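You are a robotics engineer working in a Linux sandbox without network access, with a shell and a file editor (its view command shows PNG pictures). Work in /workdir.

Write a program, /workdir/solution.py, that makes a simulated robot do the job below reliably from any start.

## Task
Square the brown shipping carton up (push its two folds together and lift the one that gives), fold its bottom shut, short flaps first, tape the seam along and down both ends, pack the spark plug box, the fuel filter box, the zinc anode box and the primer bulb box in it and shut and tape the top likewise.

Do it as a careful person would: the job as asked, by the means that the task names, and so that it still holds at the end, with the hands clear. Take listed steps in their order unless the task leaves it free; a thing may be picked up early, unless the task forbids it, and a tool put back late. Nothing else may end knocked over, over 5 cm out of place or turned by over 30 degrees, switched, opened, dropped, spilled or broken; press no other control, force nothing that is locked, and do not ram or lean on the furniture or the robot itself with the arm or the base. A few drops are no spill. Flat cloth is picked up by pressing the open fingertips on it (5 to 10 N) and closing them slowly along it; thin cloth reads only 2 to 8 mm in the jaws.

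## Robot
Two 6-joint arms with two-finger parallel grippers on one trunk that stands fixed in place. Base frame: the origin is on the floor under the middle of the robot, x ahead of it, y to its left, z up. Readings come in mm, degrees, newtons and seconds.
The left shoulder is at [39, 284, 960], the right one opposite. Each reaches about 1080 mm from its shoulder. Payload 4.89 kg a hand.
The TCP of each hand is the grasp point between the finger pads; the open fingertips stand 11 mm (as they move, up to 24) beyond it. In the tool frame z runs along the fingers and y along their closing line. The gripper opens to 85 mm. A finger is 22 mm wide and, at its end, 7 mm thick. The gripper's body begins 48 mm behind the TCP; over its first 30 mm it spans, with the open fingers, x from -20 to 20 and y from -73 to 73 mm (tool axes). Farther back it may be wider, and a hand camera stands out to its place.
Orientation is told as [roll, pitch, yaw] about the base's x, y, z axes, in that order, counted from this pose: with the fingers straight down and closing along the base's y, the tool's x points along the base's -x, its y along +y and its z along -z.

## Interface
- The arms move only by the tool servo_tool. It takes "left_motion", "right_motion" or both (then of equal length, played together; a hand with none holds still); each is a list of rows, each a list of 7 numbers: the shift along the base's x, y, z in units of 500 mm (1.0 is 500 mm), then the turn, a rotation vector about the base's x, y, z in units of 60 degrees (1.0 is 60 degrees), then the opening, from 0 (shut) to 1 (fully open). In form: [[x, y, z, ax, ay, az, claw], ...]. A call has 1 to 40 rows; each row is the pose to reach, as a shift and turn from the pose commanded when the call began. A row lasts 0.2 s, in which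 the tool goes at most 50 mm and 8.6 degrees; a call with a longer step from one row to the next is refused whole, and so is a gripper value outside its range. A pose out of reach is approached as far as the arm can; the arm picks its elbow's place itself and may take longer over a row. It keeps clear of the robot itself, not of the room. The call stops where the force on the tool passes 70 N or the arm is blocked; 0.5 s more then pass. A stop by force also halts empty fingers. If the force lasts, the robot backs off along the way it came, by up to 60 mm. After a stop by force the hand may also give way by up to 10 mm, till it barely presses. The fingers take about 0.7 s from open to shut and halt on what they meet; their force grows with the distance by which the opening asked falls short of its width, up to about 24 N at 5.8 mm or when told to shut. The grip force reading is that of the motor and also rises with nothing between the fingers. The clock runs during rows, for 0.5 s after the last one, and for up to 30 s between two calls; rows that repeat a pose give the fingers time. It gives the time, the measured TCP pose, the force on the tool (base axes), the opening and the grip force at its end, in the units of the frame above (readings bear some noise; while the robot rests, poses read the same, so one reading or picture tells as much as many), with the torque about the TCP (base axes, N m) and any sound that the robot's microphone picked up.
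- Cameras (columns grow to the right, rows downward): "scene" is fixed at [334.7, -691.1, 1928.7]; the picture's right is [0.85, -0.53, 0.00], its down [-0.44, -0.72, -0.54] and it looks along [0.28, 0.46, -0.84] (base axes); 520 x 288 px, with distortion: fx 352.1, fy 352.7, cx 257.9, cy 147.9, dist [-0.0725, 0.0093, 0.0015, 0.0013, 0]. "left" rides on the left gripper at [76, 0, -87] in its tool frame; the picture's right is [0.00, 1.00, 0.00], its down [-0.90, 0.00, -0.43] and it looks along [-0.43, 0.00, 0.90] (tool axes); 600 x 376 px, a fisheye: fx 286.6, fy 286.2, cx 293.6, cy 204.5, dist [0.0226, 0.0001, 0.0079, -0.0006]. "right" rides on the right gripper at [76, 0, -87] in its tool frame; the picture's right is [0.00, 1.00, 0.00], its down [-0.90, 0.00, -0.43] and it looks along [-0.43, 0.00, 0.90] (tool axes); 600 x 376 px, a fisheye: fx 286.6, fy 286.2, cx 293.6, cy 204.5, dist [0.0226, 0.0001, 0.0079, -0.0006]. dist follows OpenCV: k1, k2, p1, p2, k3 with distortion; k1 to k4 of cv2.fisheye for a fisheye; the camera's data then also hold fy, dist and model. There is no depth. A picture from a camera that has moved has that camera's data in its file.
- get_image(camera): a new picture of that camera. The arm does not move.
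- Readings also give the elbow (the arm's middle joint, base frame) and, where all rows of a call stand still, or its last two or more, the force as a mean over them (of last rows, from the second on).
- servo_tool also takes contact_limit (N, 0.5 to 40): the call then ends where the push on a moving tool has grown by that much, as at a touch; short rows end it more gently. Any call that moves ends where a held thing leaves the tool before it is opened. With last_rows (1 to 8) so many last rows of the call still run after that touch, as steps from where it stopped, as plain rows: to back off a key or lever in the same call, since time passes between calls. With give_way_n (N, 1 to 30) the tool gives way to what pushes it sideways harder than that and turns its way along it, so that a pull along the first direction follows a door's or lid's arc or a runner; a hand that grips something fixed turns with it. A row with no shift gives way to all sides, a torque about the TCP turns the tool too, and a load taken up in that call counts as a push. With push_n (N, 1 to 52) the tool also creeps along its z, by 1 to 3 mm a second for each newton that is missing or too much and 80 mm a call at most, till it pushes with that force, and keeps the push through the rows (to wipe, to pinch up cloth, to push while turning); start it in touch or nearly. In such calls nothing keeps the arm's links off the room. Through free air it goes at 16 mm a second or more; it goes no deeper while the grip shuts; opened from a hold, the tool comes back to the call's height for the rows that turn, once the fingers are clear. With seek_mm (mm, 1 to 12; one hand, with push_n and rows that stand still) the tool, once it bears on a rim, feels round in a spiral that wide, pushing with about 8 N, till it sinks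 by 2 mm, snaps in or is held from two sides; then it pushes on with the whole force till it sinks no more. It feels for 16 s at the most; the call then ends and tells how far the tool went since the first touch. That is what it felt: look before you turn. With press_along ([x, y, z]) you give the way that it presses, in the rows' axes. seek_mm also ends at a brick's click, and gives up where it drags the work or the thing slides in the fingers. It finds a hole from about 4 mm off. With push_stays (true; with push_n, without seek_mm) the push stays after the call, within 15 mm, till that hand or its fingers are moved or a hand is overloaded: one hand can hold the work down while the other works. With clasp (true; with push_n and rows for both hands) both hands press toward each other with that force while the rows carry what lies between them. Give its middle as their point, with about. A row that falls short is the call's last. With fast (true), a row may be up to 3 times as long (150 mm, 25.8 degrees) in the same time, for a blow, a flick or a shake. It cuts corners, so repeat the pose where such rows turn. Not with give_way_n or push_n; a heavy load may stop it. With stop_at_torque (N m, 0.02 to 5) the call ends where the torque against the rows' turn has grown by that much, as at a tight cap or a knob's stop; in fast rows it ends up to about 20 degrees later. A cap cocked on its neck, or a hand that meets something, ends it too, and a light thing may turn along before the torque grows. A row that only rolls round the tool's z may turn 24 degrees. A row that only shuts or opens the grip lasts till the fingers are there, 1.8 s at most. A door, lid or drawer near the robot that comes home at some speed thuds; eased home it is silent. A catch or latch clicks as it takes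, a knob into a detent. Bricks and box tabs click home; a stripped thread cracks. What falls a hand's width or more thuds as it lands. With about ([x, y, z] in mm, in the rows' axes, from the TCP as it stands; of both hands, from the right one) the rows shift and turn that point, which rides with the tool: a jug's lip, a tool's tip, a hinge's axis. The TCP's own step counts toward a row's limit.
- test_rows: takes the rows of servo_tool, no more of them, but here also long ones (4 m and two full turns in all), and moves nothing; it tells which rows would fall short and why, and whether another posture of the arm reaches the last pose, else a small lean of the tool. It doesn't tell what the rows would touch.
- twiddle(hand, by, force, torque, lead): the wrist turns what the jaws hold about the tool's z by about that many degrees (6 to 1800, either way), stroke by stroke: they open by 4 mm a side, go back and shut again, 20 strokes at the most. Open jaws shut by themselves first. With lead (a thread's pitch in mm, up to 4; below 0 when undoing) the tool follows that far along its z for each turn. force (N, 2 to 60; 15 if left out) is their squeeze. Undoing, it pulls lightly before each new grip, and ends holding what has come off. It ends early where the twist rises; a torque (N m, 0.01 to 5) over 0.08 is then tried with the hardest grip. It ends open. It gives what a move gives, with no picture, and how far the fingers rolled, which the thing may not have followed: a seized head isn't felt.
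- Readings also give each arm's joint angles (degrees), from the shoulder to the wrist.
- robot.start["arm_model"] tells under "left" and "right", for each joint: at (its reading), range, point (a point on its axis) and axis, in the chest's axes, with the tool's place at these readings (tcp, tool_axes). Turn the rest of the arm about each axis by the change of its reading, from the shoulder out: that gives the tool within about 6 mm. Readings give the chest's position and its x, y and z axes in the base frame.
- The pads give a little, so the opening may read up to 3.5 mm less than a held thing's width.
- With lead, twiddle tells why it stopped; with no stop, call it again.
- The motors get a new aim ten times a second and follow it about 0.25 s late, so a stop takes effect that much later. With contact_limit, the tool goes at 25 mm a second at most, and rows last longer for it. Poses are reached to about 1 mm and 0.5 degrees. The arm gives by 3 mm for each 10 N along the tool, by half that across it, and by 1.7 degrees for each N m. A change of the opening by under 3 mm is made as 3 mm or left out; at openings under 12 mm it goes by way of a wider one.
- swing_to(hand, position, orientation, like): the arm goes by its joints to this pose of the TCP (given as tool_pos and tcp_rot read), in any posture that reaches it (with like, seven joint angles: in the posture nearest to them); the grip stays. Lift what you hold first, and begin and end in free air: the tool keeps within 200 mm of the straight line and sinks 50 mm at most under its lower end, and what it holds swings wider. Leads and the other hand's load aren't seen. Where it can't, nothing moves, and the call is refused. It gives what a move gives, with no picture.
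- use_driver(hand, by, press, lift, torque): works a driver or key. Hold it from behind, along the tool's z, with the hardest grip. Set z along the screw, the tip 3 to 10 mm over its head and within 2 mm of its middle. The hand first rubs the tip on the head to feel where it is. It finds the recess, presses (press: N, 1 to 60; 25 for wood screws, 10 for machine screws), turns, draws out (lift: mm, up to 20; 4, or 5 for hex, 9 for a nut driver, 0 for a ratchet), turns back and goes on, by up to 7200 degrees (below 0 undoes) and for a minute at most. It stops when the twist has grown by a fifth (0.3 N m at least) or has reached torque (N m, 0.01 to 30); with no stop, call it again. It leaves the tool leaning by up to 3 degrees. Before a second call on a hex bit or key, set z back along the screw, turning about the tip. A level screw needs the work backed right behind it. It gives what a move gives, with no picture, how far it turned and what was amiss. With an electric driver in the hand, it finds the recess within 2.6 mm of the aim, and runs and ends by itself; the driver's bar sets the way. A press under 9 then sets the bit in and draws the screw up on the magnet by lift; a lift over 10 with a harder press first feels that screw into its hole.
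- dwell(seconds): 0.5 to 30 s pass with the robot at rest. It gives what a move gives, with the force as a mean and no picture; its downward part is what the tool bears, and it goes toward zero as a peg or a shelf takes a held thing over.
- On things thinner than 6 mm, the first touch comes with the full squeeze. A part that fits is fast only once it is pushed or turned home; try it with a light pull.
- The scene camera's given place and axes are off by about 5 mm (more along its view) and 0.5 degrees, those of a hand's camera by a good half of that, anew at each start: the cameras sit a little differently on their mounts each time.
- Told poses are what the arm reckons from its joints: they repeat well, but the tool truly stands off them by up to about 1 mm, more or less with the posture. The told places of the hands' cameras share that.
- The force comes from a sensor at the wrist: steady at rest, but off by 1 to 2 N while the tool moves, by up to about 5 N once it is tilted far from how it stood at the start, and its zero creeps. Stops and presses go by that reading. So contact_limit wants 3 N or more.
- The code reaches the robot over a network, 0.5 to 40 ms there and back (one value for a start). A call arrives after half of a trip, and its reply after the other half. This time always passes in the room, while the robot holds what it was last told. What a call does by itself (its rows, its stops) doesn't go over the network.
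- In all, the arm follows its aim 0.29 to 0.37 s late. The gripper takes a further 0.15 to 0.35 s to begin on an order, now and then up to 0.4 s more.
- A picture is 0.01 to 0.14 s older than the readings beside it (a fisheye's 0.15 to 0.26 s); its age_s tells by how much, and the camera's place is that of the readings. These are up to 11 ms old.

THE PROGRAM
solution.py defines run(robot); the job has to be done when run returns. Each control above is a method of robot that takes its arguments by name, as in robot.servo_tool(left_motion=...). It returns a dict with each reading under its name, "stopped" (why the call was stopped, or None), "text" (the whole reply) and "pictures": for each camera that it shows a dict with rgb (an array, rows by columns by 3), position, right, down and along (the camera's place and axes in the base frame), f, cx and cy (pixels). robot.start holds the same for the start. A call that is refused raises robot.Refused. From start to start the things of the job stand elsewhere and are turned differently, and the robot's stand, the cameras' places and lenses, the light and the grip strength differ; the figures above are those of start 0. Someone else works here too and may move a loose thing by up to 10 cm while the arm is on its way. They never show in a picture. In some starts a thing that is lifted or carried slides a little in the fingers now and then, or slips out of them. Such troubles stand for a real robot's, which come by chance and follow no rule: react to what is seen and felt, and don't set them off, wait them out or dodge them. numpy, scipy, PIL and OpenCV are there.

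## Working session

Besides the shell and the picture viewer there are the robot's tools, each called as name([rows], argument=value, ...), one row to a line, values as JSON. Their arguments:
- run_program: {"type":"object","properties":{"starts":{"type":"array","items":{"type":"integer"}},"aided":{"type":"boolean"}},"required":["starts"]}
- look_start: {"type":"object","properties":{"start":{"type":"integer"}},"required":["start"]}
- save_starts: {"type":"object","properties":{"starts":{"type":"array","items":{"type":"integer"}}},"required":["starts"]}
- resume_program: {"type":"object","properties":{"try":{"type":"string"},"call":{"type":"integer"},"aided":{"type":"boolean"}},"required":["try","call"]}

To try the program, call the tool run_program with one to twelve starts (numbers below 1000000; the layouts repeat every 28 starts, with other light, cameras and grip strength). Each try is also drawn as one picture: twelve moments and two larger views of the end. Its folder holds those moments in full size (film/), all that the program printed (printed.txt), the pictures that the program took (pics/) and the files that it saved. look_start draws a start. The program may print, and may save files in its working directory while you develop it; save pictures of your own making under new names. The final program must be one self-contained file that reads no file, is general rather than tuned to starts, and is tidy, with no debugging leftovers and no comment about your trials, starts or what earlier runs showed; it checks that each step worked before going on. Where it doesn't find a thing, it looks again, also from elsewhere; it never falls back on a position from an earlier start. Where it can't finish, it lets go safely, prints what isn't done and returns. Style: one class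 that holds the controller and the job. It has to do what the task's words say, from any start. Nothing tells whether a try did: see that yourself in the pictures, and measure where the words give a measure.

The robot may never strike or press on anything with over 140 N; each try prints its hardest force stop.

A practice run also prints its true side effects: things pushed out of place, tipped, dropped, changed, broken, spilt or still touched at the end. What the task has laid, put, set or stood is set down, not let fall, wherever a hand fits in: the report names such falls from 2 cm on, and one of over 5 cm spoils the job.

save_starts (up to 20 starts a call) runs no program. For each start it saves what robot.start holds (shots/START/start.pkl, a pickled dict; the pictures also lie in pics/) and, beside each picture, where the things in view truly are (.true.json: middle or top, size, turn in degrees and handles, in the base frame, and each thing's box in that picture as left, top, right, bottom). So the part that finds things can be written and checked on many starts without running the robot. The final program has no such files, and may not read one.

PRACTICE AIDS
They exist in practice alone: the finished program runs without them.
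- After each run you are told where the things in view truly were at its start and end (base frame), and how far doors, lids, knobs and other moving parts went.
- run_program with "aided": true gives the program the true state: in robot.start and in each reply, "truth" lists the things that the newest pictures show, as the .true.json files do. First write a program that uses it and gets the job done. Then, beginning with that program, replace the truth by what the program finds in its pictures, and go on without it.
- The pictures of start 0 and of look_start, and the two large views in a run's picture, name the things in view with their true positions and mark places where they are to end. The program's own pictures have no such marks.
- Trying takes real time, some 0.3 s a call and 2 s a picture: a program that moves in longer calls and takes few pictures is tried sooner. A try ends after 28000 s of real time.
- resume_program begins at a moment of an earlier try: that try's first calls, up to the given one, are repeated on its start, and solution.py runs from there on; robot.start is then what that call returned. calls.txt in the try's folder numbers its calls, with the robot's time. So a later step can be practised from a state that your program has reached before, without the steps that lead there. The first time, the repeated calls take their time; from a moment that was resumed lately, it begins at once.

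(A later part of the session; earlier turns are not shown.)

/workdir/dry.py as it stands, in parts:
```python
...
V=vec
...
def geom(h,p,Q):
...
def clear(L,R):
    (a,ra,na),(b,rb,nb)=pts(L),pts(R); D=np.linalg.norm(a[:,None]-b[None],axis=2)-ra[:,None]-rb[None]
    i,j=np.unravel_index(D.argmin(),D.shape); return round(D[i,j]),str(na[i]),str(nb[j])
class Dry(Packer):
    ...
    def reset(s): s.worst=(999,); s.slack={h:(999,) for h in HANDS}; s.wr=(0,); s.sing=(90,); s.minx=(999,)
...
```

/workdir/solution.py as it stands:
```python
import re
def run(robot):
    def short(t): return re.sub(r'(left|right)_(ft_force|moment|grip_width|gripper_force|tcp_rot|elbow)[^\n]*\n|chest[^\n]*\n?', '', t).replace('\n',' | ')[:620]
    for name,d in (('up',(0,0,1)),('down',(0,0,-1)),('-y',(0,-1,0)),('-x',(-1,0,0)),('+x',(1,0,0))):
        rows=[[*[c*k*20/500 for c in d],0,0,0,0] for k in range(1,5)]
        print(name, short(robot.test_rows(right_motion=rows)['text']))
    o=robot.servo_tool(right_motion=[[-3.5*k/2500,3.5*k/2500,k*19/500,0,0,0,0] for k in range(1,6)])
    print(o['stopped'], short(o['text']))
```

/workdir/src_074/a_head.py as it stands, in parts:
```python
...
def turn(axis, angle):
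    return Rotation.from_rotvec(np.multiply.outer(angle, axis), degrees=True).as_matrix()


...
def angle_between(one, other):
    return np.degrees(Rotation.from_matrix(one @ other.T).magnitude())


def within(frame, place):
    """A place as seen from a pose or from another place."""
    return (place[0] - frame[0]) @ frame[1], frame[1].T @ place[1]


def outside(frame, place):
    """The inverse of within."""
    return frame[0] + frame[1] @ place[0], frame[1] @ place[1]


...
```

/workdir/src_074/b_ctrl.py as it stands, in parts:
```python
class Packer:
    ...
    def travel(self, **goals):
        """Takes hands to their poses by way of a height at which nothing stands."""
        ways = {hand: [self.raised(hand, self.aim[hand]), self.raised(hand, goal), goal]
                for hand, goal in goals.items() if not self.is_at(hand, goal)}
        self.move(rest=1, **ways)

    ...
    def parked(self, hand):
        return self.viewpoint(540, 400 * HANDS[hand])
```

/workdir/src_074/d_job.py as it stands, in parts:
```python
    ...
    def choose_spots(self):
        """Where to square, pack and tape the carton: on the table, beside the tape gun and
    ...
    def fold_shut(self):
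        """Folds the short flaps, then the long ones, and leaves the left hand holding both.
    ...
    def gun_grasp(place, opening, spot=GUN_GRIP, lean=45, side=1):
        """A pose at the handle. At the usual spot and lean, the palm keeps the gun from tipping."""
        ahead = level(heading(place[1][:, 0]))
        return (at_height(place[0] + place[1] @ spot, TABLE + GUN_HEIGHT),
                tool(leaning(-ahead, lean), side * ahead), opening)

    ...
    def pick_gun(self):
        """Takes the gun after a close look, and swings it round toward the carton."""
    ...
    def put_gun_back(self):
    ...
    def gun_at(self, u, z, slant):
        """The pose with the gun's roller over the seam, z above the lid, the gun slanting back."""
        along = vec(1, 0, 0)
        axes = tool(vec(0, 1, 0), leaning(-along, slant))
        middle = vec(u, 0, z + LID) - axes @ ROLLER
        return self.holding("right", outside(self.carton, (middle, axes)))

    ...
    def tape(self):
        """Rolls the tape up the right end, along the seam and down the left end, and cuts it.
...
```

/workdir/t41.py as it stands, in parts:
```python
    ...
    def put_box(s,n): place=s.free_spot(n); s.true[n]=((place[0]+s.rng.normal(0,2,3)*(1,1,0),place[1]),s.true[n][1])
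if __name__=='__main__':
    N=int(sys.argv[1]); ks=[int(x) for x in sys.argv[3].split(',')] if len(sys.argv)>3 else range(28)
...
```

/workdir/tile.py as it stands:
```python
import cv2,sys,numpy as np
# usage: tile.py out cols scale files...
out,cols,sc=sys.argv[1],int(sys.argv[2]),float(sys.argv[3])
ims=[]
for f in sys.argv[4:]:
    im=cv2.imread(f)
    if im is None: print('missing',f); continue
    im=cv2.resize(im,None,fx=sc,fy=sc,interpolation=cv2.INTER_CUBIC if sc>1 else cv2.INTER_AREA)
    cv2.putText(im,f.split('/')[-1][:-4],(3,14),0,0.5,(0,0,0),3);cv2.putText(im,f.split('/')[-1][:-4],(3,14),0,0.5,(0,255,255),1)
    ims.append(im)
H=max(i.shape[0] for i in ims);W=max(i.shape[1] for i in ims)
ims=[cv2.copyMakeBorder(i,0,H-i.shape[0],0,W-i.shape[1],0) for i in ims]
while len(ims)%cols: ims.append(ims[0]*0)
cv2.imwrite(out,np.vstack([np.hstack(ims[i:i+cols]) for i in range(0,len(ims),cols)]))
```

resume_program(try="074_start7026", call=389, aided=false)

```text
start 7026: the program ran to its end; ended at 909 s after 6 calls; force stops 0; side effects: kit carton front top is still touched; kit tape gun is still touched; picture: runs/076_start7026/film.png
truly, at the start (base frame, mm): brown shipping carton middle [692.0, -170.0, 742.0], turned -91.0 degrees; spark plug box middle [671.0, 160.0, 754.0], turned -105.0 degrees; brown shipping carton inside top [648.0, -169.0, 818.0], turned -91.0 degrees; fuel filter box middle [839.0, 160.0, 760.0], turned -105.0 degrees; zinc anode box middle [722.0, 7.0, 755.0], turned 132.0 degrees; primer bulb box middle [963.0, 30.0, 761.0], turned 67.0 degrees; brown shipping carton back bottom flap middle [601.0, -318.0, 751.0], turned to 0.0 degrees (shut 90.0, open 0.0); brown shipping carton back wall middle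 [690.0, -320.0, 751.0], turned to 178.0 degrees (shut 90.0, open 0.0); brown shipping carton front bottom flap middle [604.0, -168.0, 742.0], turned to 0.0 degrees (shut 90.0, open 0.0); brown shipping carton left bottom flap middle [608.0, -133.0, 748.0], turned to 0.0 degrees (shut 90.0, open 0.0); brown shipping carton left wall middle [693.0, -135.0, 748.0], turned to 2.0 degrees (shut 90.0, open 0.0); brown shipping carton back top flap middle [778.0, -321.0, 751.0], turned to 0.0 degrees (shut 90.0, open 0.0); brown shipping carton front top flap middle [781.0, -172.0, 742.0], turned to 0.0 degrees (shut 90.0, open 0.0); brown shipping carton left top flap middle [778.0, -136.0, 748.0], turned to 0.0 degrees (shut 90.0, open 0.0)
truly, at the end (base frame, mm): brown shipping carton middle [780.0, -59.0, 792.0], turned -45.0 degrees; brown shipping carton front top flap middle [753.0, -86.0, 843.0], turned to 90.2 degrees (shut 90.0, open 0.0); brown shipping carton left top flap middle [674.0, -61.0, 839.0], turned to 89.9 degrees (shut 90.0, open 0.0); red tape gun middle [593.0, 34.0, 934.0], turned -50.0 degrees; brown shipping carton left wall middle [647.0, -34.0, 792.0], turned to 89.6 degrees (shut 90.0, open 0.0); brown shipping carton back top flap middle [698.0, -141.0, 843.0], turned to 89.9 degrees (shut 90.0, open 0.0); brown shipping carton front bottom flap middle [753.0, -86.0, 742.0], turned to 90.0 degrees (shut 90.0, open 0.0); brown shipping carton back wall middle [671.0, -168.0, 793.0], turned to 90.4 degrees (shut 90.0, open 0.0)
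truly, parts that move: brown shipping carton back bottom flap turns from 90 (shut) to 0 (open) degrees: 0 at the start, 0 to 0 on the way, 0 at the end; brown shipping carton back wall turns from 90 (shut) to 0 (open) degrees: 178 at the start, 90.4 to 178 on the way, 90.4 at the end; brown shipping carton front bottom flap turns from 90 (shut) to 0 (open) degrees: 0 at the start, 0 to 90 on the way, 90 at the end; brown shipping carton left bottom flap turns from 90 (shut) to 0 (open) degrees: 0 at the start, 0 to 0 on the way, 0 at the end; brown shipping carton left wall turns from 90 (shut) to 0 (open) degrees: 2 at the start, 2 to 89.6 on the way, 89.6 at the end; brown shipping carton back top flap turns from 90 (shut) to 0 (open) degrees: 0 at the start, 0 to 89.9 on the way, 89.9 at the end; brown shipping carton front top flap turns from 90 (shut) to 0 (open) degrees: 0 at the start, 0 to 90.2 on the way, 90.2 at the end; brown shipping carton left top flap turns from 90 (shut) to 0 (open) degrees: 0 at the start, 0 to 89.9 on the way, 89.9 at the end
up right hand would fall short: row 2, 3, 4 (row 2: the arm would meet the other arm; short by 17.0 mm and 0.0 degrees; no clear posture reaches the last pose from here; it does with the tool turned by [6.0, 13.0, 5.0] degrees about the base axes)
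down every row is in reach
-y every row is in reach
-x every row is in reach
+x right hand would fall short: row 4 (row 4: the arm would meet the other arm; short by 5.0 mm and 0.0 degrees; no clear posture reaches the last pose from here; it does with the tool turned by [10.0, 4.0, 11.0] degrees about the base axes)
None time: 908.6 | left_tool_pos: [739.3, -31.3, 867.0] | left_joint angles: [13.2, 45.8, 0.0, 79.9, 139.3, 51.6, -125.0] | right_tool_pos: [538.7, 74.1, 975.5] | right_joint angles: [48.0, 29.4, 0.0, 101.5, 163.6, 131.2, -20.6] | right hand out of reach, approached as far as the arm can: row 2 (row 2: the arm would meet the other arm; short by 17.0 mm and 0.0 degrees) | right joints allow a turn about the tool's z of: [190.0, -150.0] |
```

```bash
cd /workdir && cp final_074.py solution.py; cat kin.py | head -60; cat dry.py | head -70; cat t13.py
```

```text
class Arm:
    """Forward and inverse kinematics from the start's arm model."""
    def __init__(s,start,h):
        m=start['arm_model'][h]; idx=[0,1,3,4,5,6]
        C=np.array(start['chest axes'],float).T; c=V(*start['chest position'])
        s.q0=V(*m['at'])[idx]; s.lim=np.array(m['range'],float)[idx]
        s.pt=np.array(m['point'],float)[idx]@C.T+c
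        s.ax=np.array([unit(a) for a in np.array(m['axis'],float)[idx]@C.T])
        s.tcp=C@V(*m['tcp'])+c; s.R=Rot.from_matrix(C@np.array(m['tool_axes'],float).T).as_matrix()
    def fk(s,q):
        Rs=Rot.from_rotvec(s.ax*np.radians(q-s.q0)[:,None]).as_matrix()
        R=np.eye(3); t=np.zeros(3); P=[];A=[]
        for k in range(6):
            P.append(R@s.pt[k]+t); A.append(R@s.ax[k])
            t=t+R@(s.pt[k]-Rs[k]@s.pt[k]); R=R@Rs[k]
        return R@s.tcp+t,R@s.R,np.array(P),np.array(A)
    def ik(s,p,R,q,it=30):
        q=np.array(q,float)
        for _ in range(it):
            x,Q,P,A=s.fk(q)
            e=np.r_[p-x,300*Rot.from_matrix(R@Q.T).as_rotvec()]
            if np.linalg.norm(e)<0.3: return q,True
            J=np.vstack([np.cross(A,x-P).T,300*A.T])
            d=np.degrees(np.linalg.solve(J.T@J+25*np.eye(6),J.T@e))
            q=np.clip(q+d*min(1,20/np.abs(d).max()),s.lim[:,0],s.lim[:,1])
        return q,False
    def track(s,q,p,R,step=40,turn=10):
        x,Q,_,_=s.fk(q); rv=Rot.from_matrix(R@Q.T).as_rotvec()
        n=max(1,int(np.ceil(max(np.linalg.norm(p-x)/step,np.degrees(np.linalg.norm(rv))/turn))))
        for k in range(1,n+1):
            q,ok=s.ik(x+(p-x)*k/n,Rot.from_rotvec(rv*k/n).as_matrix()@Q,q)
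            if not ok: return q,False
        return q,True
CAMP=V(76,0,-87); CAMR=np.array([[0,1,0],[-.9026,0,-.4304],[-.4304,0,.9026]]).T
def lookat(target,az,el,dist,spin=0):
    along=V(np.cos(np.radians(el))*np.cos(np.radians(az)),np.cos(np.radians(el))*np.sin(np.radians(az)),-np.sin(np.radians(el)))
    right=V(-np.sin(np.radians(az)),np.cos(np.radians(az)),0)
    right=rot(along,spin)@right
    Rc=np.column_stack([right,np.cross(along,right),along]); R=Rot.from_matrix(Rc@CAMR.T).as_matrix()
    return np.array(target,float)-along*dist-R@CAMP,R
ROLLER=V(141,-50,0)
"""kinematic dry run of the program's steps"""
import glob,pickle,numpy as np,collections,traceback,sys
src=''.join(open(f).read() for f in sorted(glob.glob('/workdir/src/*.py'))).replace('raise RuntimeError(','str(')
exec(compile(src,'prog','exec'))
np.set_printoptions(precision=1,suppress=True,linewidth=200)
V=vec
ST=pickle.load(open('/workdir/shots/20/start.pkl','rb'))
def geom(h,p,Q):
    s=HANDS[h]; foot=V(60,420*s,960); z=Q[:,2]; w3=p-242*z; r=w3-foot
    n=level(heading(r)+90+s*np.degrees(np.arcsin(min(1,134/np.hypot(*r[:2]))))); f=np.cross(n,UP)
    c=np.cross(z,n); d=unit(c); w2=w3-100*d; a,b=(w2-foot)@f,(w2-foot)[2]; D=np.hypot(a,b)
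    ang=np.arctan2(b,a)+np.arccos(np.clip((D*D+425**2-392**2)/(2*425*D),-1,1))
    m=s*n; el=foot+425*(f*np.cos(ang)+UP*np.sin(ang))-7*m; w1=w2+127*m; j2=foot-138*m; eu=el-131*m
    caps={'sh':(foot,j2-20*m,60),'up':(j2,eu,52),'el':(eu-20*m,el,58),'fo':(el,w1,40),'w1':(w1+10*m,w2,42),'w2':(w2-20*d,w3,42),'w3':(w3-20*z,p-90*z,42),
      'cam':(p+Q@(40,0,-95),p+Q@(76,0,-95),28),'fin':(p-60*z,p-10*z,20)}
    roll=heading(n@Q[:,1::-1])
    return caps,817-D,roll,np.degrees(np.arcsin(min(1,np.linalg.norm(c))))
t=np.linspace(0,1,10)[:,None]
def pts(c): return np.vstack([a+t*(b-a) for a,b,r in c.values()]),np.repeat([r for a,b,r in c.values()],10),np.repeat(list(c),10)
def clear(L,R):
    (a,ra,na),(b,rb,nb)=pts(L),pts(R); D=np.linalg.norm(a[:,None]-b[None],axis=2)-ra[:,None]-rb[None]
    i,j=np.unravel_index(D.argmin(),D.shape); return round(D[i,j]),str(na[i]),str(nb[j])
class Dry(Packer):
    def __init__(s):
        class R: start=ST
        Packer.__init__(s,R); s.reset(); s.edge=600
    def reset(s): s.worst=(999,); s.slack={h:(999,) for h in HANDS}; s.wr=(0,); s.sing=(90,); s.minx=(999,)
    def pose(s,h): return s.aim[h][:2] if hasattr(s,'aim') else Packer.pose(s,h)
    def send(s,rows,limit):
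        f=sys._getframe()
        while f.f_code.co_filename!='prog' or f.f_code.co_name in('move','nudge','send',"roll","roll_on","sweep",'travel','lower','grip'): 
            f=f.f_back
            if f is None: break
        where=f'{f.f_code.co_name[:5]}:{f.f_lineno}' if f else ''
        for k,row in enumerate(rows):
            s.aim.update(row)
            if k%2==0 or k==len(rows)-1:
                g={h:geom(h,*s.aim[h][:2]) for h in HANDS}
                for h in HANDS:
                    s.slack[h]=min(s.slack[h],(round(g[h][1]),where)); s.wr=max(s.wr,(round(abs(g[h][2])),h[0],where)); s.sing=min(s.sing,(round(g[h][3]),h[0],where))
                    s.minx=min(s.minx,(round(min(g[h][0][k][1][0] for k in('fo','w1','w2'))),h[0],where))
                s.worst=min(s.worst,(*clear(g['left'][0],g['right'][0]),where))
    def press(s,*a): pass
    def lower(s,depth,*hands,**k): s.move(**{h:shifted(s.aim[h],-depth/2*UP) for h in hands}); return True
    def look(s,h): return None
    def find_carton(s,v): return s.carton
    def find_gun(s,v,*a): return s.gun
    def find_flat_carton(s,v): return s.flat
    def find_box(s,v,n): return s.boxes[n]
    def check_gun(s): return 1
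    def end_holding(s,v,n): return [1,-1,-1,1][len(s.packed)]
    def is_taped(s,v,k): return 1
    def roll_on(s,*a): s.roll(*a)
    def report(s):
        j=lambda x:' '.join(map(str,x))
        r=f"clr {j(s.worst):26s} L {j(s.slack['left']):15s} R {j(s.slack['right']):15s} roll {j(s.wr):17s} sing {j(s.sing):16s} minx {j(s.minx)}"; s.reset(); return r
from dry import *
import dry,sys
for a in sys.argv[1:]:
    edge,gy=map(float,a.split(',')); az=ASKEW
    s=Dry(); s.edge=edge; s.gun=(V(edge+230,gy,769),turn(UP,10)); s.choose_spots(); s.shape=LYING; s.carton=(s.flat_spot[0]+(0,50,73.5),turn(UP,91))
    s.boxes={n:((V(700,300,760),turn(UP,0)),BOXES[n][1]) for n in BOXES}
    def pick(n): s.held['left']=(V(-12,0,5),np.diag([1,-1,-1])); s.travel(left=(V(700,300,840),tool(-UP,level(180)),0)); return True
    s.pick_box=pick
    s.travel(left=s.parked('left'),right=s.parked('right')); s.reset(); print(a,s.spots)
    def sub(name):
        f=getattr(s,name)
        def g(): f(); print('     %-9s'%name[:9],s.report()[:112])
        setattr(s,name,g)
    for n in ('fold_shut','pick_gun','tape','put_gun_back','is_sealed'): sub(n)
    for k,(n,f) in enumerate(s.steps()):
        if k<3: continue
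        f(); r=s.report()
        if k==14: s.fold_shut()
        if k in (4,6,9,10,15): print('  %2d %-9s'%(k,n[:9]),r[:112])
```

```bash
cd /workdir && cat > t49.py <<'E'
from dry import *
P=lambda p,r:(V(*p),Rotation.from_euler('xyz',r,degrees=True).as_matrix()*(-1,1,-1))
Lp=P([739.3,-31.3,867.0],[35.3,-21.1,-149.7]); Rp=P([539.0,72.8,954.1],[-48.2,-18.3,64.2])
gl=geom('left',*Lp)
for d in ((0,0,0),(0,1,21.4),(60,0,0),(75,0,0),(0,0,80),(-80,0,0),(0,-80,0)):
    print(d,clear(gl[0],geom('right',Rp[0]+d,Rp[1])[0]))
print('left forearm',gl[0]['fo'][:2],'elbow',gl[0]['el'][:2]); gr=geom('right',*Rp)[0]; print({k:gr[k][:2] for k in ('fo','w1','w2','w3')})
class T(Dry):
    trace=[]
    def send(s,rows,limit):
        s.reset(); Dry.send(s,rows,limit); s.trace.append((s.worst,s.aim['right'][0].round()))
for edge,gy in ((576,-637),(576,-430),(675,-480),(726,-564)):
  for top in (1,0):
    s=T(); s.trace=[]; s.edge=edge; s.gun=(V(edge+230,gy,769),turn(UP,10)); s.choose_spots(); s.shape=UPRIGHT if top else STANDING
    s.carton=(s.spots[ASKEW]+(52.5 if top else 125.5)*UP,turn(UP,135)); s.travel(left=s.parked('left'),right=s.parked('right'))
    s.fold_shut(); s.pick_gun(); s.trace.clear(); s.tape(); s.put_gun_back()
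    print(edge,top,[(w[0],w[3][-3:]) for w,p in s.trace[-19:-3]], min(s.trace,key=lambda x:x[0][0])[0])
    if edge==576 and gy<-600 and top: print(s.gun_at(145,-52,-40)[0], Rotation.from_matrix(s.gun_at(145,-52,-40)[1]*(-1,1,-1)).as_euler('xyz',degrees=True))
E
python t49.py; grep -n "def tape" solution.py
```

```text
(0, 0, 0) (64, 'el', 'w3')
(0, 1, 21.4) (46, 'el', 'w3')
(60, 0, 0) (26, 'w2', 'w3')
(75, 0, 0) (14, 'w2', 'w3')
(0, 0, 80) (7, 'el', 'w3')
(-80, 0, 0) (46, 'up', 'w3')
(0, -80, 0) (118, 'el', 'w3')
left forearm (array([ 354.7,  343.7, 1256.7]), array([ 664.5,  271.1, 1027.7])) elbow (array([ 320.2,  196.7, 1256.7]), array([ 354.7,  343.7, 1256.7]))
{'fo': (array([ 202.4, -252. , 1323.6]), array([ 392.5,  -41.7, 1052.9])), 'w1': (array([ 399.9,  -48.4, 1052.9]), array([ 298.3,   43.5, 1052.9])), 'w2': (array([ 287.,   31., 1042.]), array([ 354.5,  105.7, 1107.2])), 'w3': (array([ 339.3,  108.4, 1119.9]), array([ 470.4,   85. , 1011.1]))}
576 1 [(105, '314'), (81, '314'), (60, '314'), (65, '287'), (73, '316'), (76, '319'), (70, '319'), (66, '319'), (66, '319'), (69, '319'), (75, '319'), (70, '322'), (58, '323'), (205, '162'), (413, '164'), (432, '165')] (58, 'w2', 'fin', 'tape:1323')
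1289:    def tape(self):Traceback (most recent call last):
  File "/workdir/t49.py", line 18, in <module>
    if edge==576 and gy<-600 and top: print(s.gun_at(145,-52,-40)[0], Rotation.from_matrix(s.gun_at(145,-52,-40)[1]*(-1,1,-1)).as_euler('xyz',degrees=True))
                                            ~~~~~~~~^^^^^^^^^^^^^
  File "prog", line 1244, in gun_at
  File "prog", line 454, in holding
KeyError: 'right'
```

```bash
cd /workdir && cat > t49.py <<'E'
from dry import *
def parts(s):
    L,R=(geom(h,*s.aim[h][:2])[0] for h in HANDS)
    return clear({k:L[k] for k in ('up','el')},R),clear({k:L[k] for k in L if k not in ('up','el','sh')},R)
class T(Dry):
    def send(s,rows,limit):
        w=[]
        for r in rows: s.aim.update(r); w.append(parts(s))
        s.trace.append((min(x[0] for x in w),min(x[1] for x in w),s.aim['right']))
def go(edge,gy,top,dev=None,cls=T):
    s=cls(); s.trace=[]; s.edge=edge; s.gun=(V(edge+230,gy,769),turn(UP,10)); s.choose_spots(); s.shape=UPRIGHT if top else STANDING
    s.carton=(s.spots[ASKEW]+(52.5 if top else 125.5)*UP,turn(UP,135)); s.travel(left=s.parked('left'),right=s.parked('right'))
    s.fold_shut(); s.pick_gun(); s.trace.clear()
    if dev: s.held['right']=outside(s.held['right'],dev)
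    s.tape(); s.put_gun_back(); return s
if __name__=='__main__':
  for edge,gy in ((576,-637),(675,-480),(726,-564)):
    for top in (1,0):
      s=go(edge,gy,top)
      print(edge,top,[(a[0],b[0]) for a,b,p in s.trace[-19:-5]])
      if edge==576 and top: p=s.trace[-8][2]; print(p[0], Rotation.from_matrix(p[1]*(-1,1,-1)).as_euler('xyz',degrees=True))
E
python t49.py; grep -h "tape:\|roll " runs/058_start26/log.txt | tail -14 | cut -c1-150
```

```text
576 1 [(282, 105), (154, 81), (122, 60), (101, 65), (114, 73), (129, 76), (136, 70), (134, 66), (140, 66), (152, 69), (169, 75), (158, 70), (89, 58), (373, 205)]
[572.8  37.2 978.7] [-39.2 -37.8  71.6]
576 0 [(294, 105), (157, 81), (100, 60), (88, 65), (99, 73), (114, 76), (111, 70), (116, 66), (129, 66), (147, 69), (171, 75), (154, 70), (90, 58), (370, 189)]
675 1 [(284, 105), (151, 80), (110, 59), (98, 64), (112, 73), (126, 76), (122, 69), (122, 66), (130, 65), (145, 68), (166, 74), (152, 69), (84, 57), (370, 205)]
675 0 [(293, 105), (157, 80), (87, 59), (72, 64), (89, 73), (99, 76), (99, 69), (107, 66), (123, 65), (144, 68), (170, 74), (151, 69), (90, 57), (366, 189)]
726 1 [(285, 105), (150, 78), (90, 57), (77, 63), (95, 72), (104, 75), (101, 69), (107, 65), (120, 64), (139, 67), (163, 73), (146, 68), (82, 55), (368, 205)]
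726 0 [(291, 105), (161, 78), (68, 57), (51, 63), (66, 72), (78, 75), (83, 69), (97, 65), (118, 64), (143, 67), (171, 73), (150, 68), (96, 55), (363, 189)]
   roll [ 40.  12.   0. -20.] at [33.8  0.3 13. ] pe [-6.6 -0.3] F [-0.8  0.5  7.7]
   roll [ 70.  12.   0. -40.] at [64.3  0.2 12.6] pe [-6.6 -0.1] F [-1.3  0.   8.6]
   roll [100.  12.   0. -60.] at [95.8  1.  12.1] pe [-6.6  0.9] F [-1.2  0.1 10.5]
   roll [100.  12.   0. -60.] at [98.2  0.4 12.1] pe [-6.6  4.9] F [-1.  -0.4  6.4]
   roll [125.5 -22.   90.  -60. ] at [122.6   0.2 -11. ] pe [3.4 4.2] F [-0.1 -0.1  1. ]
   roll [125.5 -22.   90.  -60. ] at [122.5  -0.8 -12.2] pe [0.1 4.2] F [3.8 0.4 0.7]
   roll [125.5 -22.   90.  -60. ] at [121.9  -0.9 -13.9] pe [-2.6  4.2] F [ 6.2 -0.6  1.4]
   roll [125.5 -50.   90.  -60. ] at [121.1  -0.3 -42.4] pe [-3.2  4.2] F [ 6.9 -0.1  1.9]
   roll [125.5 -50.   90.  -55. ] at [121.2  -0.6 -42.8] pe [-3.3  4.2] F [ 6.3 -0.6 -0.7]
   roll [125.5 -50.   90.  -50. ] at [120.6  -0.3 -42.6] pe [-3.3  4.2] F [ 5.7 -0.7 -0.1]
   roll [125.5 -50.   90.  -45. ] at [120.5   0.2 -43.3] pe [-3.3  4.2] F [ 6.8 -0.4  0.1]
   roll [125.5 -50.   90.  -40. ] at [121.5   0.  -42.9] pe [-3.3  4.2] F [9.2 1.  1.1]
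375 t844 seal:1295>tape:1275 L 740,-30,868 F 0.8,-2.4,13.4 g0 R 549,64,965 F -0.4,2.2,-3.4 g22 | 781,-59,792 -46.0 90 W90 B90,90,90,90 T90,90,90,90  
376 t849 seal:1295>tape:1276 L 740,-30,868 F 0.4,-2.4,13.7 g0 R 745,-133,1122 F -1.2,2.1,-3.2 g22 | 781,-59,792 -46.0 90 W90 B90,90,90,90 T90,90,90,90
```

```bash
cd /workdir && cat > t50.py <<'E'
from t49 import *
def dev(a):
    R=turn(UP,a); return (GUN_GRIP-R@GUN_GRIP,R)
if __name__=='__main__':
  for a in (-20,-10,10,20):
    s=go(576,-637,1,dev(a)); p=s.trace[-8][2]; print(a,p[0], Rotation.from_matrix(p[1]*(-1,1,-1)).as_euler('xyz',degrees=True))
    for edge,gy in ((576,-637),(726,-564)):
      for top in (1,0):
        s=go(edge,gy,top,dev(a)); print('   ',edge,top,[(x[0],b[0]) for x,b,p in s.trace[-18:-5]])
E
python t50.py; grep -h " gun True" runs/0[45]*/log.txt | awk '{print int($4)}' | sort -n | uniq -c | tr '\n' ' '
```

```text
-20 [572.8  37.2 978.7] [-59.3 -27.   82.5]
    576 1 [(143, 80), (134, 60), (113, 65), (128, 75), (138, 78), (138, 71), (142, 67), (147, 66), (146, 69), (151, 75), (147, 70), (85, 58), (362, 203)]
    576 0 [(134, 80), (115, 60), (95, 65), (108, 75), (118, 78), (122, 71), (124, 67), (123, 66), (128, 69), (140, 75), (130, 70), (68, 58), (372, 187)]
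    726 1 [(125, 77), (107, 58), (108, 64), (125, 74), (132, 77), (123, 70), (114, 65), (113, 64), (119, 67), (132, 72), (120, 68), (58, 55), (365, 203)]
    726 0 [(124, 77), (85, 58), (79, 64), (98, 74), (102, 77), (92, 70), (90, 65), (96, 64), (109, 67), (128, 72), (111, 68), (55, 55), (361, 187)]
-10 [572.8  37.2 978.7] [-49.9 -32.8  77.7]
    576 1 [(144, 80), (124, 60), (105, 65), (118, 74), (131, 77), (134, 70), (141, 67), (139, 66), (144, 69), (156, 75), (148, 70), (82, 58), (374, 204)]
    576 0 [(141, 80), (107, 60), (90, 65), (100, 74), (115, 77), (118, 70), (115, 67), (121, 66), (133, 69), (152, 75), (138, 70), (74, 58), (371, 188)]
    726 1 [(133, 78), (97, 57), (93, 63), (110, 73), (117, 76), (108, 69), (105, 65), (111, 64), (125, 67), (144, 72), (129, 68), (65, 55), (367, 204)]
    726 0 [(139, 78), (75, 57), (60, 63), (78, 73), (85, 76), (82, 69), (88, 65), (102, 64), (122, 67), (147, 72), (127, 68), (72, 55), (362, 188)]
10 [572.8  37.2 978.7] [-27.2 -41.6  63.9]
    576 1 [(171, 81), (118, 60), (104, 64), (117, 73), (134, 76), (133, 69), (137, 66), (149, 66), (167, 69), (189, 76), (176, 70), (104, 58), (373, 205)]
    576 0 [(180, 81), (96, 60), (80, 64), (96, 73), (109, 76), (114, 69), (126, 66), (145, 66), (168, 69), (195, 76), (177, 70), (112, 58), (369, 189)]
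    726 1 [(173, 79), (86, 57), (69, 63), (86, 72), (99, 75), (104, 68), (117, 64), (137, 64), (161, 67), (189, 73), (170, 68), (105, 55), (368, 205)]
    726 0 [(188, 79), (72, 57), (53, 63), (64, 72), (81, 75), (95, 68), (115, 64), (140, 64), (169, 67), (199, 73), (177, 68), (121, 55), (364, 189)]
20 [572.8  37.2 978.7] [-14.  -44.1  54.9]
    576 1 [(194, 82), (117, 60), (102, 64), (119, 72), (133, 75), (138, 69), (149, 66), (166, 66), (189, 70), (215, 76), (199, 70), (125, 58), (372, 206)]
    576 0 [(207, 82), (101, 60), (83, 64), (96, 72), (114, 75), (126, 69), (144, 66), (167, 66), (194, 70), (223, 76), (204, 70), (137, 58), (369, 190)]
    726 1 [(201, 79), (91, 57), (73, 62), (86, 71), (104, 74), (117, 68), (136, 64), (160, 64), (187, 68), (217, 74), (197, 68), (131, 56), (369, 206)]
    726 0 [(212, 79), (86, 57), (65, 62), (73, 71), (94, 74), (114, 68), (139, 64), (167, 64), (197, 68), (225, 74), (205, 68), (147, 56), (365, 190)]
    124 0      41 1       3 2       4 4 
```

```bash
cd /workdir && cat > t51.py <<'E'
from t50 import *
s=go(576,-637,1); s.carton=(V(726,-114,792.5),turn(UP,135)); H=within(s.gun_grasp(s.gun,0),s.gun)
Rt=Rotation.from_euler('xyz',[-48.2,-18.3,64.2],degrees=True).as_matrix()*(-1,1,-1)
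for sl in (-35,-40,-45,-50,-55):
    best=[]
    for a in range(-30,31):
        s.held['right']=outside(H,dev(a)); p=s.gun_at(145,-52,sl); best.append((round(angle_between(p[1],Rt),1),a,p[0]))
    print(sl,min(best,key=lambda b:b[0]))
E
python t51.py; python tile.py o.png 4 0.6 runs/074_start7026/pics/{400,410,412,414}_left.png $(ls runs/074_start7025/pics/*_left.png | tail -5 | head -4); for d in runs/07[04]_start*; do awk '{d=$2-p; p=$2; a[NR]=d; k[NR]=$4} END{for(i=1;i<NR;i++) if(a[i]>1.85&&a[i]<2.2&&a[i+1]>4.3&&a[i+1]<5.1&&a[i-1]<1.45&&a[i-1]>1.1){n=0; for(j=i-1;a[j]<1.45;j--)n++; printf "%d ",n}}' $d/calls.txt; printf "| "; done
```

```text
-35 (np.float64(18.7), -11, array([562.5,  49.5, 971.9]))
-40 (np.float64(18.7), -6, array([551.7,  60.3, 963.7]))
-45 (np.float64(18.7), -1, array([541.5,  70.5, 954.2]))
-50 (np.float64(18.7), 4, array([531.8,  80.2, 943.5]))
-55 (np.float64(18.7), 9, array([522.9,  89.1, 931.6]))
4 4 | 4 3 | 4 | 4 3 | 4 4 | 3 | 4 3 | 5 | 4 4 | 5 | 3 | 4 4 | 4 4 | 4 | 4 | | 4 4 | | 4 4 | 4 4 | 4 | | 5 4 | 4 | 
```

View /workdir/o.png

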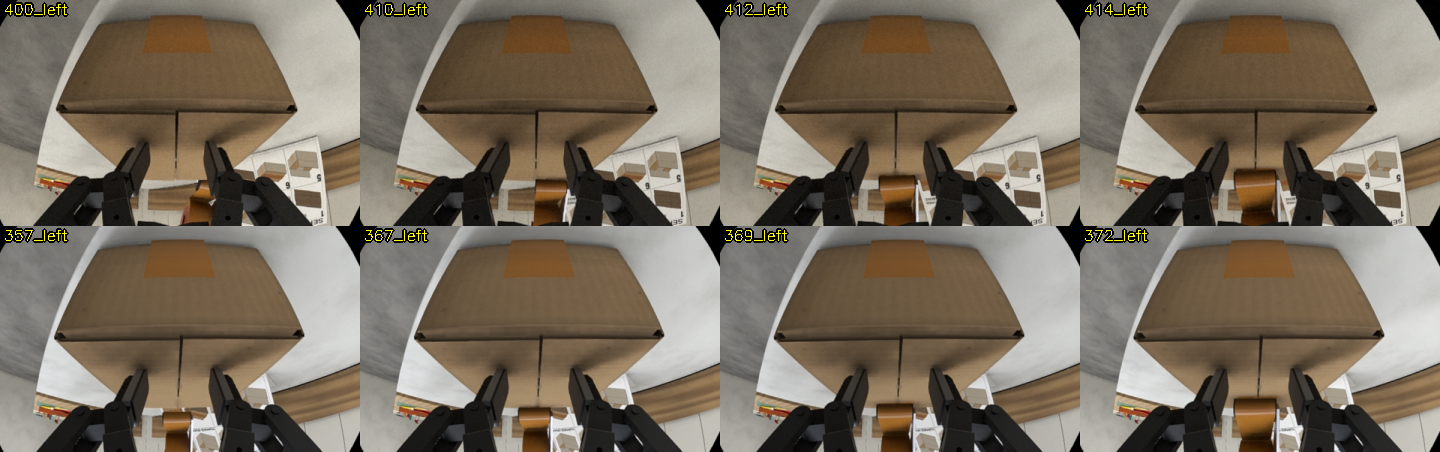

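```bash
cd /workdir && sed -i 's/R=turn(UP,a); return/R=turn(V(0,1,0),a); return/' t50.py && python t51.py && python t50.py 2>&1 | cut -c1-200; grep -n "^def align" -A32 src/a_head.py
```

```text
-35 (np.float64(10.1), 18, array([562.5,  49.5, 971.9]))
-40 (np.float64(5.1), 18, array([551.7,  60.3, 963.7]))
-45 (np.float64(0.3), 19, array([541.5,  70.5, 954.2]))
-50 (np.float64(5.0), 18, array([531.8,  80.2, 943.5]))
-55 (np.float64(10.0), 18, array([522.9,  89.1, 931.6]))
-20 [572.8  37.2 978.7] [-53.8 -51.7  92. ]
    576 1 [(236, 83), (208, 62), (191, 66), (203, 75), (218, 79), (223, 72), (223, 69), (227, 69), (236, 72), (248, 78), (240, 73), (167, 60), (371, 204)]
    576 0 [(232, 83), (186, 62), (169, 66), (187, 75), (200, 79), (200, 72), (204, 69), (213, 69), (225, 72), (241, 78), (228, 73), (160, 60), (371, 188)]
    726 1 [(225, 81), (176, 60), (160, 65), (177, 74), (190, 78), (190, 71), (195, 68), (204, 67), (217, 70), (233, 76), (220, 71), (152, 57), (370, 204)]
    726 0 [(225, 81), (157, 60), (138, 65), (153, 74), (167, 78), (172, 71), (181, 68), (194, 67), (210, 70), (229, 76), (213, 71), (152, 57), (369, 188)]
-10 [572.8  37.2 978.7] [-45.2 -45.2  80.5]
    576 1 [(195, 82), (166, 61), (146, 66), (158, 74), (173, 78), (180, 71), (179, 68), (184, 68), (194, 71), (209, 77), (199, 71), (130, 59), (374, 204)]
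    576 0 [(195, 82), (145, 61), (130, 66), (144, 74), (157, 78), (156, 71), (161, 68), (171, 68), (186, 71), (205, 77), (191, 71), (127, 59), (373, 188)]
    726 1 [(187, 79), (134, 59), (120, 64), (137, 73), (147, 77), (146, 70), (151, 66), (161, 66), (177, 69), (197, 74), (182, 69), (118, 56), (371, 204)]
    726 0 [(192, 79), (113, 59), (96, 64), (110, 73), (123, 77), (127, 70), (139, 66), (155, 66), (175, 69), (199, 74), (180, 69), (124, 56), (368, 188)]
10 [572.8  37.2 978.7] [-35.2 -29.8  64.3]
    576 1 [(116, 79), (80, 58), (61, 63), (74, 72), (91, 75), (96, 68), (92, 65), (98, 64), (113, 67), (134, 74), (120, 68), (47, 57), (367, 205)]
    576 0 [(125, 79), (58, 58), (47, 63), (58, 72), (74, 75), (69, 68), (75, 65), (90, 64), (113, 67), (141, 74), (122, 68), (56, 57), (362, 189)]
    726 1 [(120, 77), (48, 56), (38, 62), (58, 71), (64, 74), (60, 67), (66, 63), (83, 62), (107, 65), (135, 71), (116, 66), (50, 54), (357, 205)]
    726 0 [(136, 77), (27, 56), (8, 62), (25, 71), (37, 74), (43, 67), (61, 63), (86, 62), (116, 65), (149, 71), (126, 66), (73, 54), (351, 189)]
20 [572.8  37.2 978.7] [-32.5 -21.5  58.1]
    576 1 [(86, 78), (45, 56), (29, 62), (45, 71), (59, 74), (62, 67), (57, 63), (63, 63), (81, 66), (107, 72), (91, 66), (12, 55), (354, 204)]
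    576 0 [(102, 78), (23, 56), (14, 62), (26, 71), (42, 74), (35, 67), (42, 63), (61, 63), (88, 66), (120, 72), (99, 66), (32, 55), (348, 188)]
    726 1 [(98, 75), (16, 54), (8, 60), (31, 70), (34, 73), (27, 65), (35, 61), (55, 61), (83, 64), (116, 70), (94, 64), (29, 52), (340, 204)]
    726 0 [(120, 75), (-5, 54), (-25, 60), (-5, 70), (6, 73), (14, 65), (35, 61), (65, 61), (100, 64), (135, 70), (111, 64), (58, 52), (333, 188)]
211:def align(view, model, place, span, finest=0.4, free=(0, 1, 5)):
212-    """Moves a place until the model's edges lie on those in the picture. The model gives
213-    (mask, points, normals) for an eye; free names shifts along the place's axes (0 to 2) and
214-    turns about them (3 to 5). Returns the place and the share of the edges that were found."""
215-    middle, axes = place
216-    tries = np.zeros((5 ** len(free), 6))
217-    tries[:, free] = list(itertools.product((0, -0.5, 0.5, -1, 1), repeat=len(free)))
218-    while span > finest:
219-        edges = model((view["position"] - middle) @ axes)
220-        size = np.mean([np.linalg.norm(points, axis=1).mean() for _, points, _ in edges])
221-        middles = middle + tries[:, :3] * span @ axes.T
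222-        turned = axes @ Rotation.from_rotvec(tries[:, 3:] * span / size).as_matrix()
223-        width = max(span, np.linalg.norm(view["position"] - middle) / 120)
224-        depths = vec(-1, -0.5, 0.5, 1)[:, None, None] * width
225-        steps = []
226-        for mask, points, normals in edges:
227-            probes = np.einsum("tij,dpj->tdpi", turned, points + depths * normals)
228-            seen = sample(view, mask, probes + middles[:, None, None])
229-            steps.append(seen[:, :2].mean(1) - seen[:, 2:].mean(1))
230-        steps = np.hstack(steps)
231-        best = np.nan_to_num(steps).sum(1).argmax()
232-        middle, axes = middles[best], turned[best]
233-        span *= 0.6
234-    visible = np.isfinite(steps[best])
235-    return (middle, axes), (steps[best] > 0.3).sum() / max(visible.sum(), len(visible) / 2)
236-
237-
238:def align_any_way(view, model, middle, span, period):
239-    """As align, for a thing on the table whose turn isn't known."""
240-    rough = [align(view, model, (middle, turn(UP, a)), span, span / 4)
241-             for a in range(0, period, 20)]
242-    return align(view, model, max(rough, key=lambda fit: fit[1])[0], span / 3)
243-
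244-
245-def cuboid(mask, size, middle=(0, 0, 0), skew=0):
246-    """The model of a cuboid; with a skew, its top lies back along its first axis."""
247-    def edges(eye):
248-        points, normals = outline(size, eye + (skew * eye[2], 0, 0), middle)
249-        return [(mask, points - points[:, 2:] * (skew, 0, 0), normals)]
250-    return edges
251-
252-
253-def mirrored(mask, lines, mirror):
254-    """The model of straight edges (from, to, outward normal) and of their mirror images."""
255-    points = np.vstack([np.linspace(start, end, 10) for start, end, _ in lines])
256-    normals = np.repeat([normal for _, _, normal in lines], 10, 0)
257-    return lambda eye: [(mask, points, normals), (mask, points * mirror, normals * mirror)]
258-
259-
260-def gun_model(view, side, arc):
261-    """The gun's handle and, on one of its sides, an arc of the hub."""
262-    red, orange = tint(view, "red"), tint(view, "orange")
263-    hub = [(mask, *circle(ROLL * (1, 1, side), radius, arc))
264-           for mask, radius in ((red, 35.5), (1 - orange, 36.5)) if arc]
265-    return lambda eye: hub + [(red, *outline(HANDLE_SIZE, eye, HANDLE))]
266-
267-
268-def roller_model(view):
269-    """The tape's two edges on the gun's roller, from the spot where the gun is held."""
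270-    orange, middle = tint(view, "orange"), ROLLER - GUN_GRIP
```

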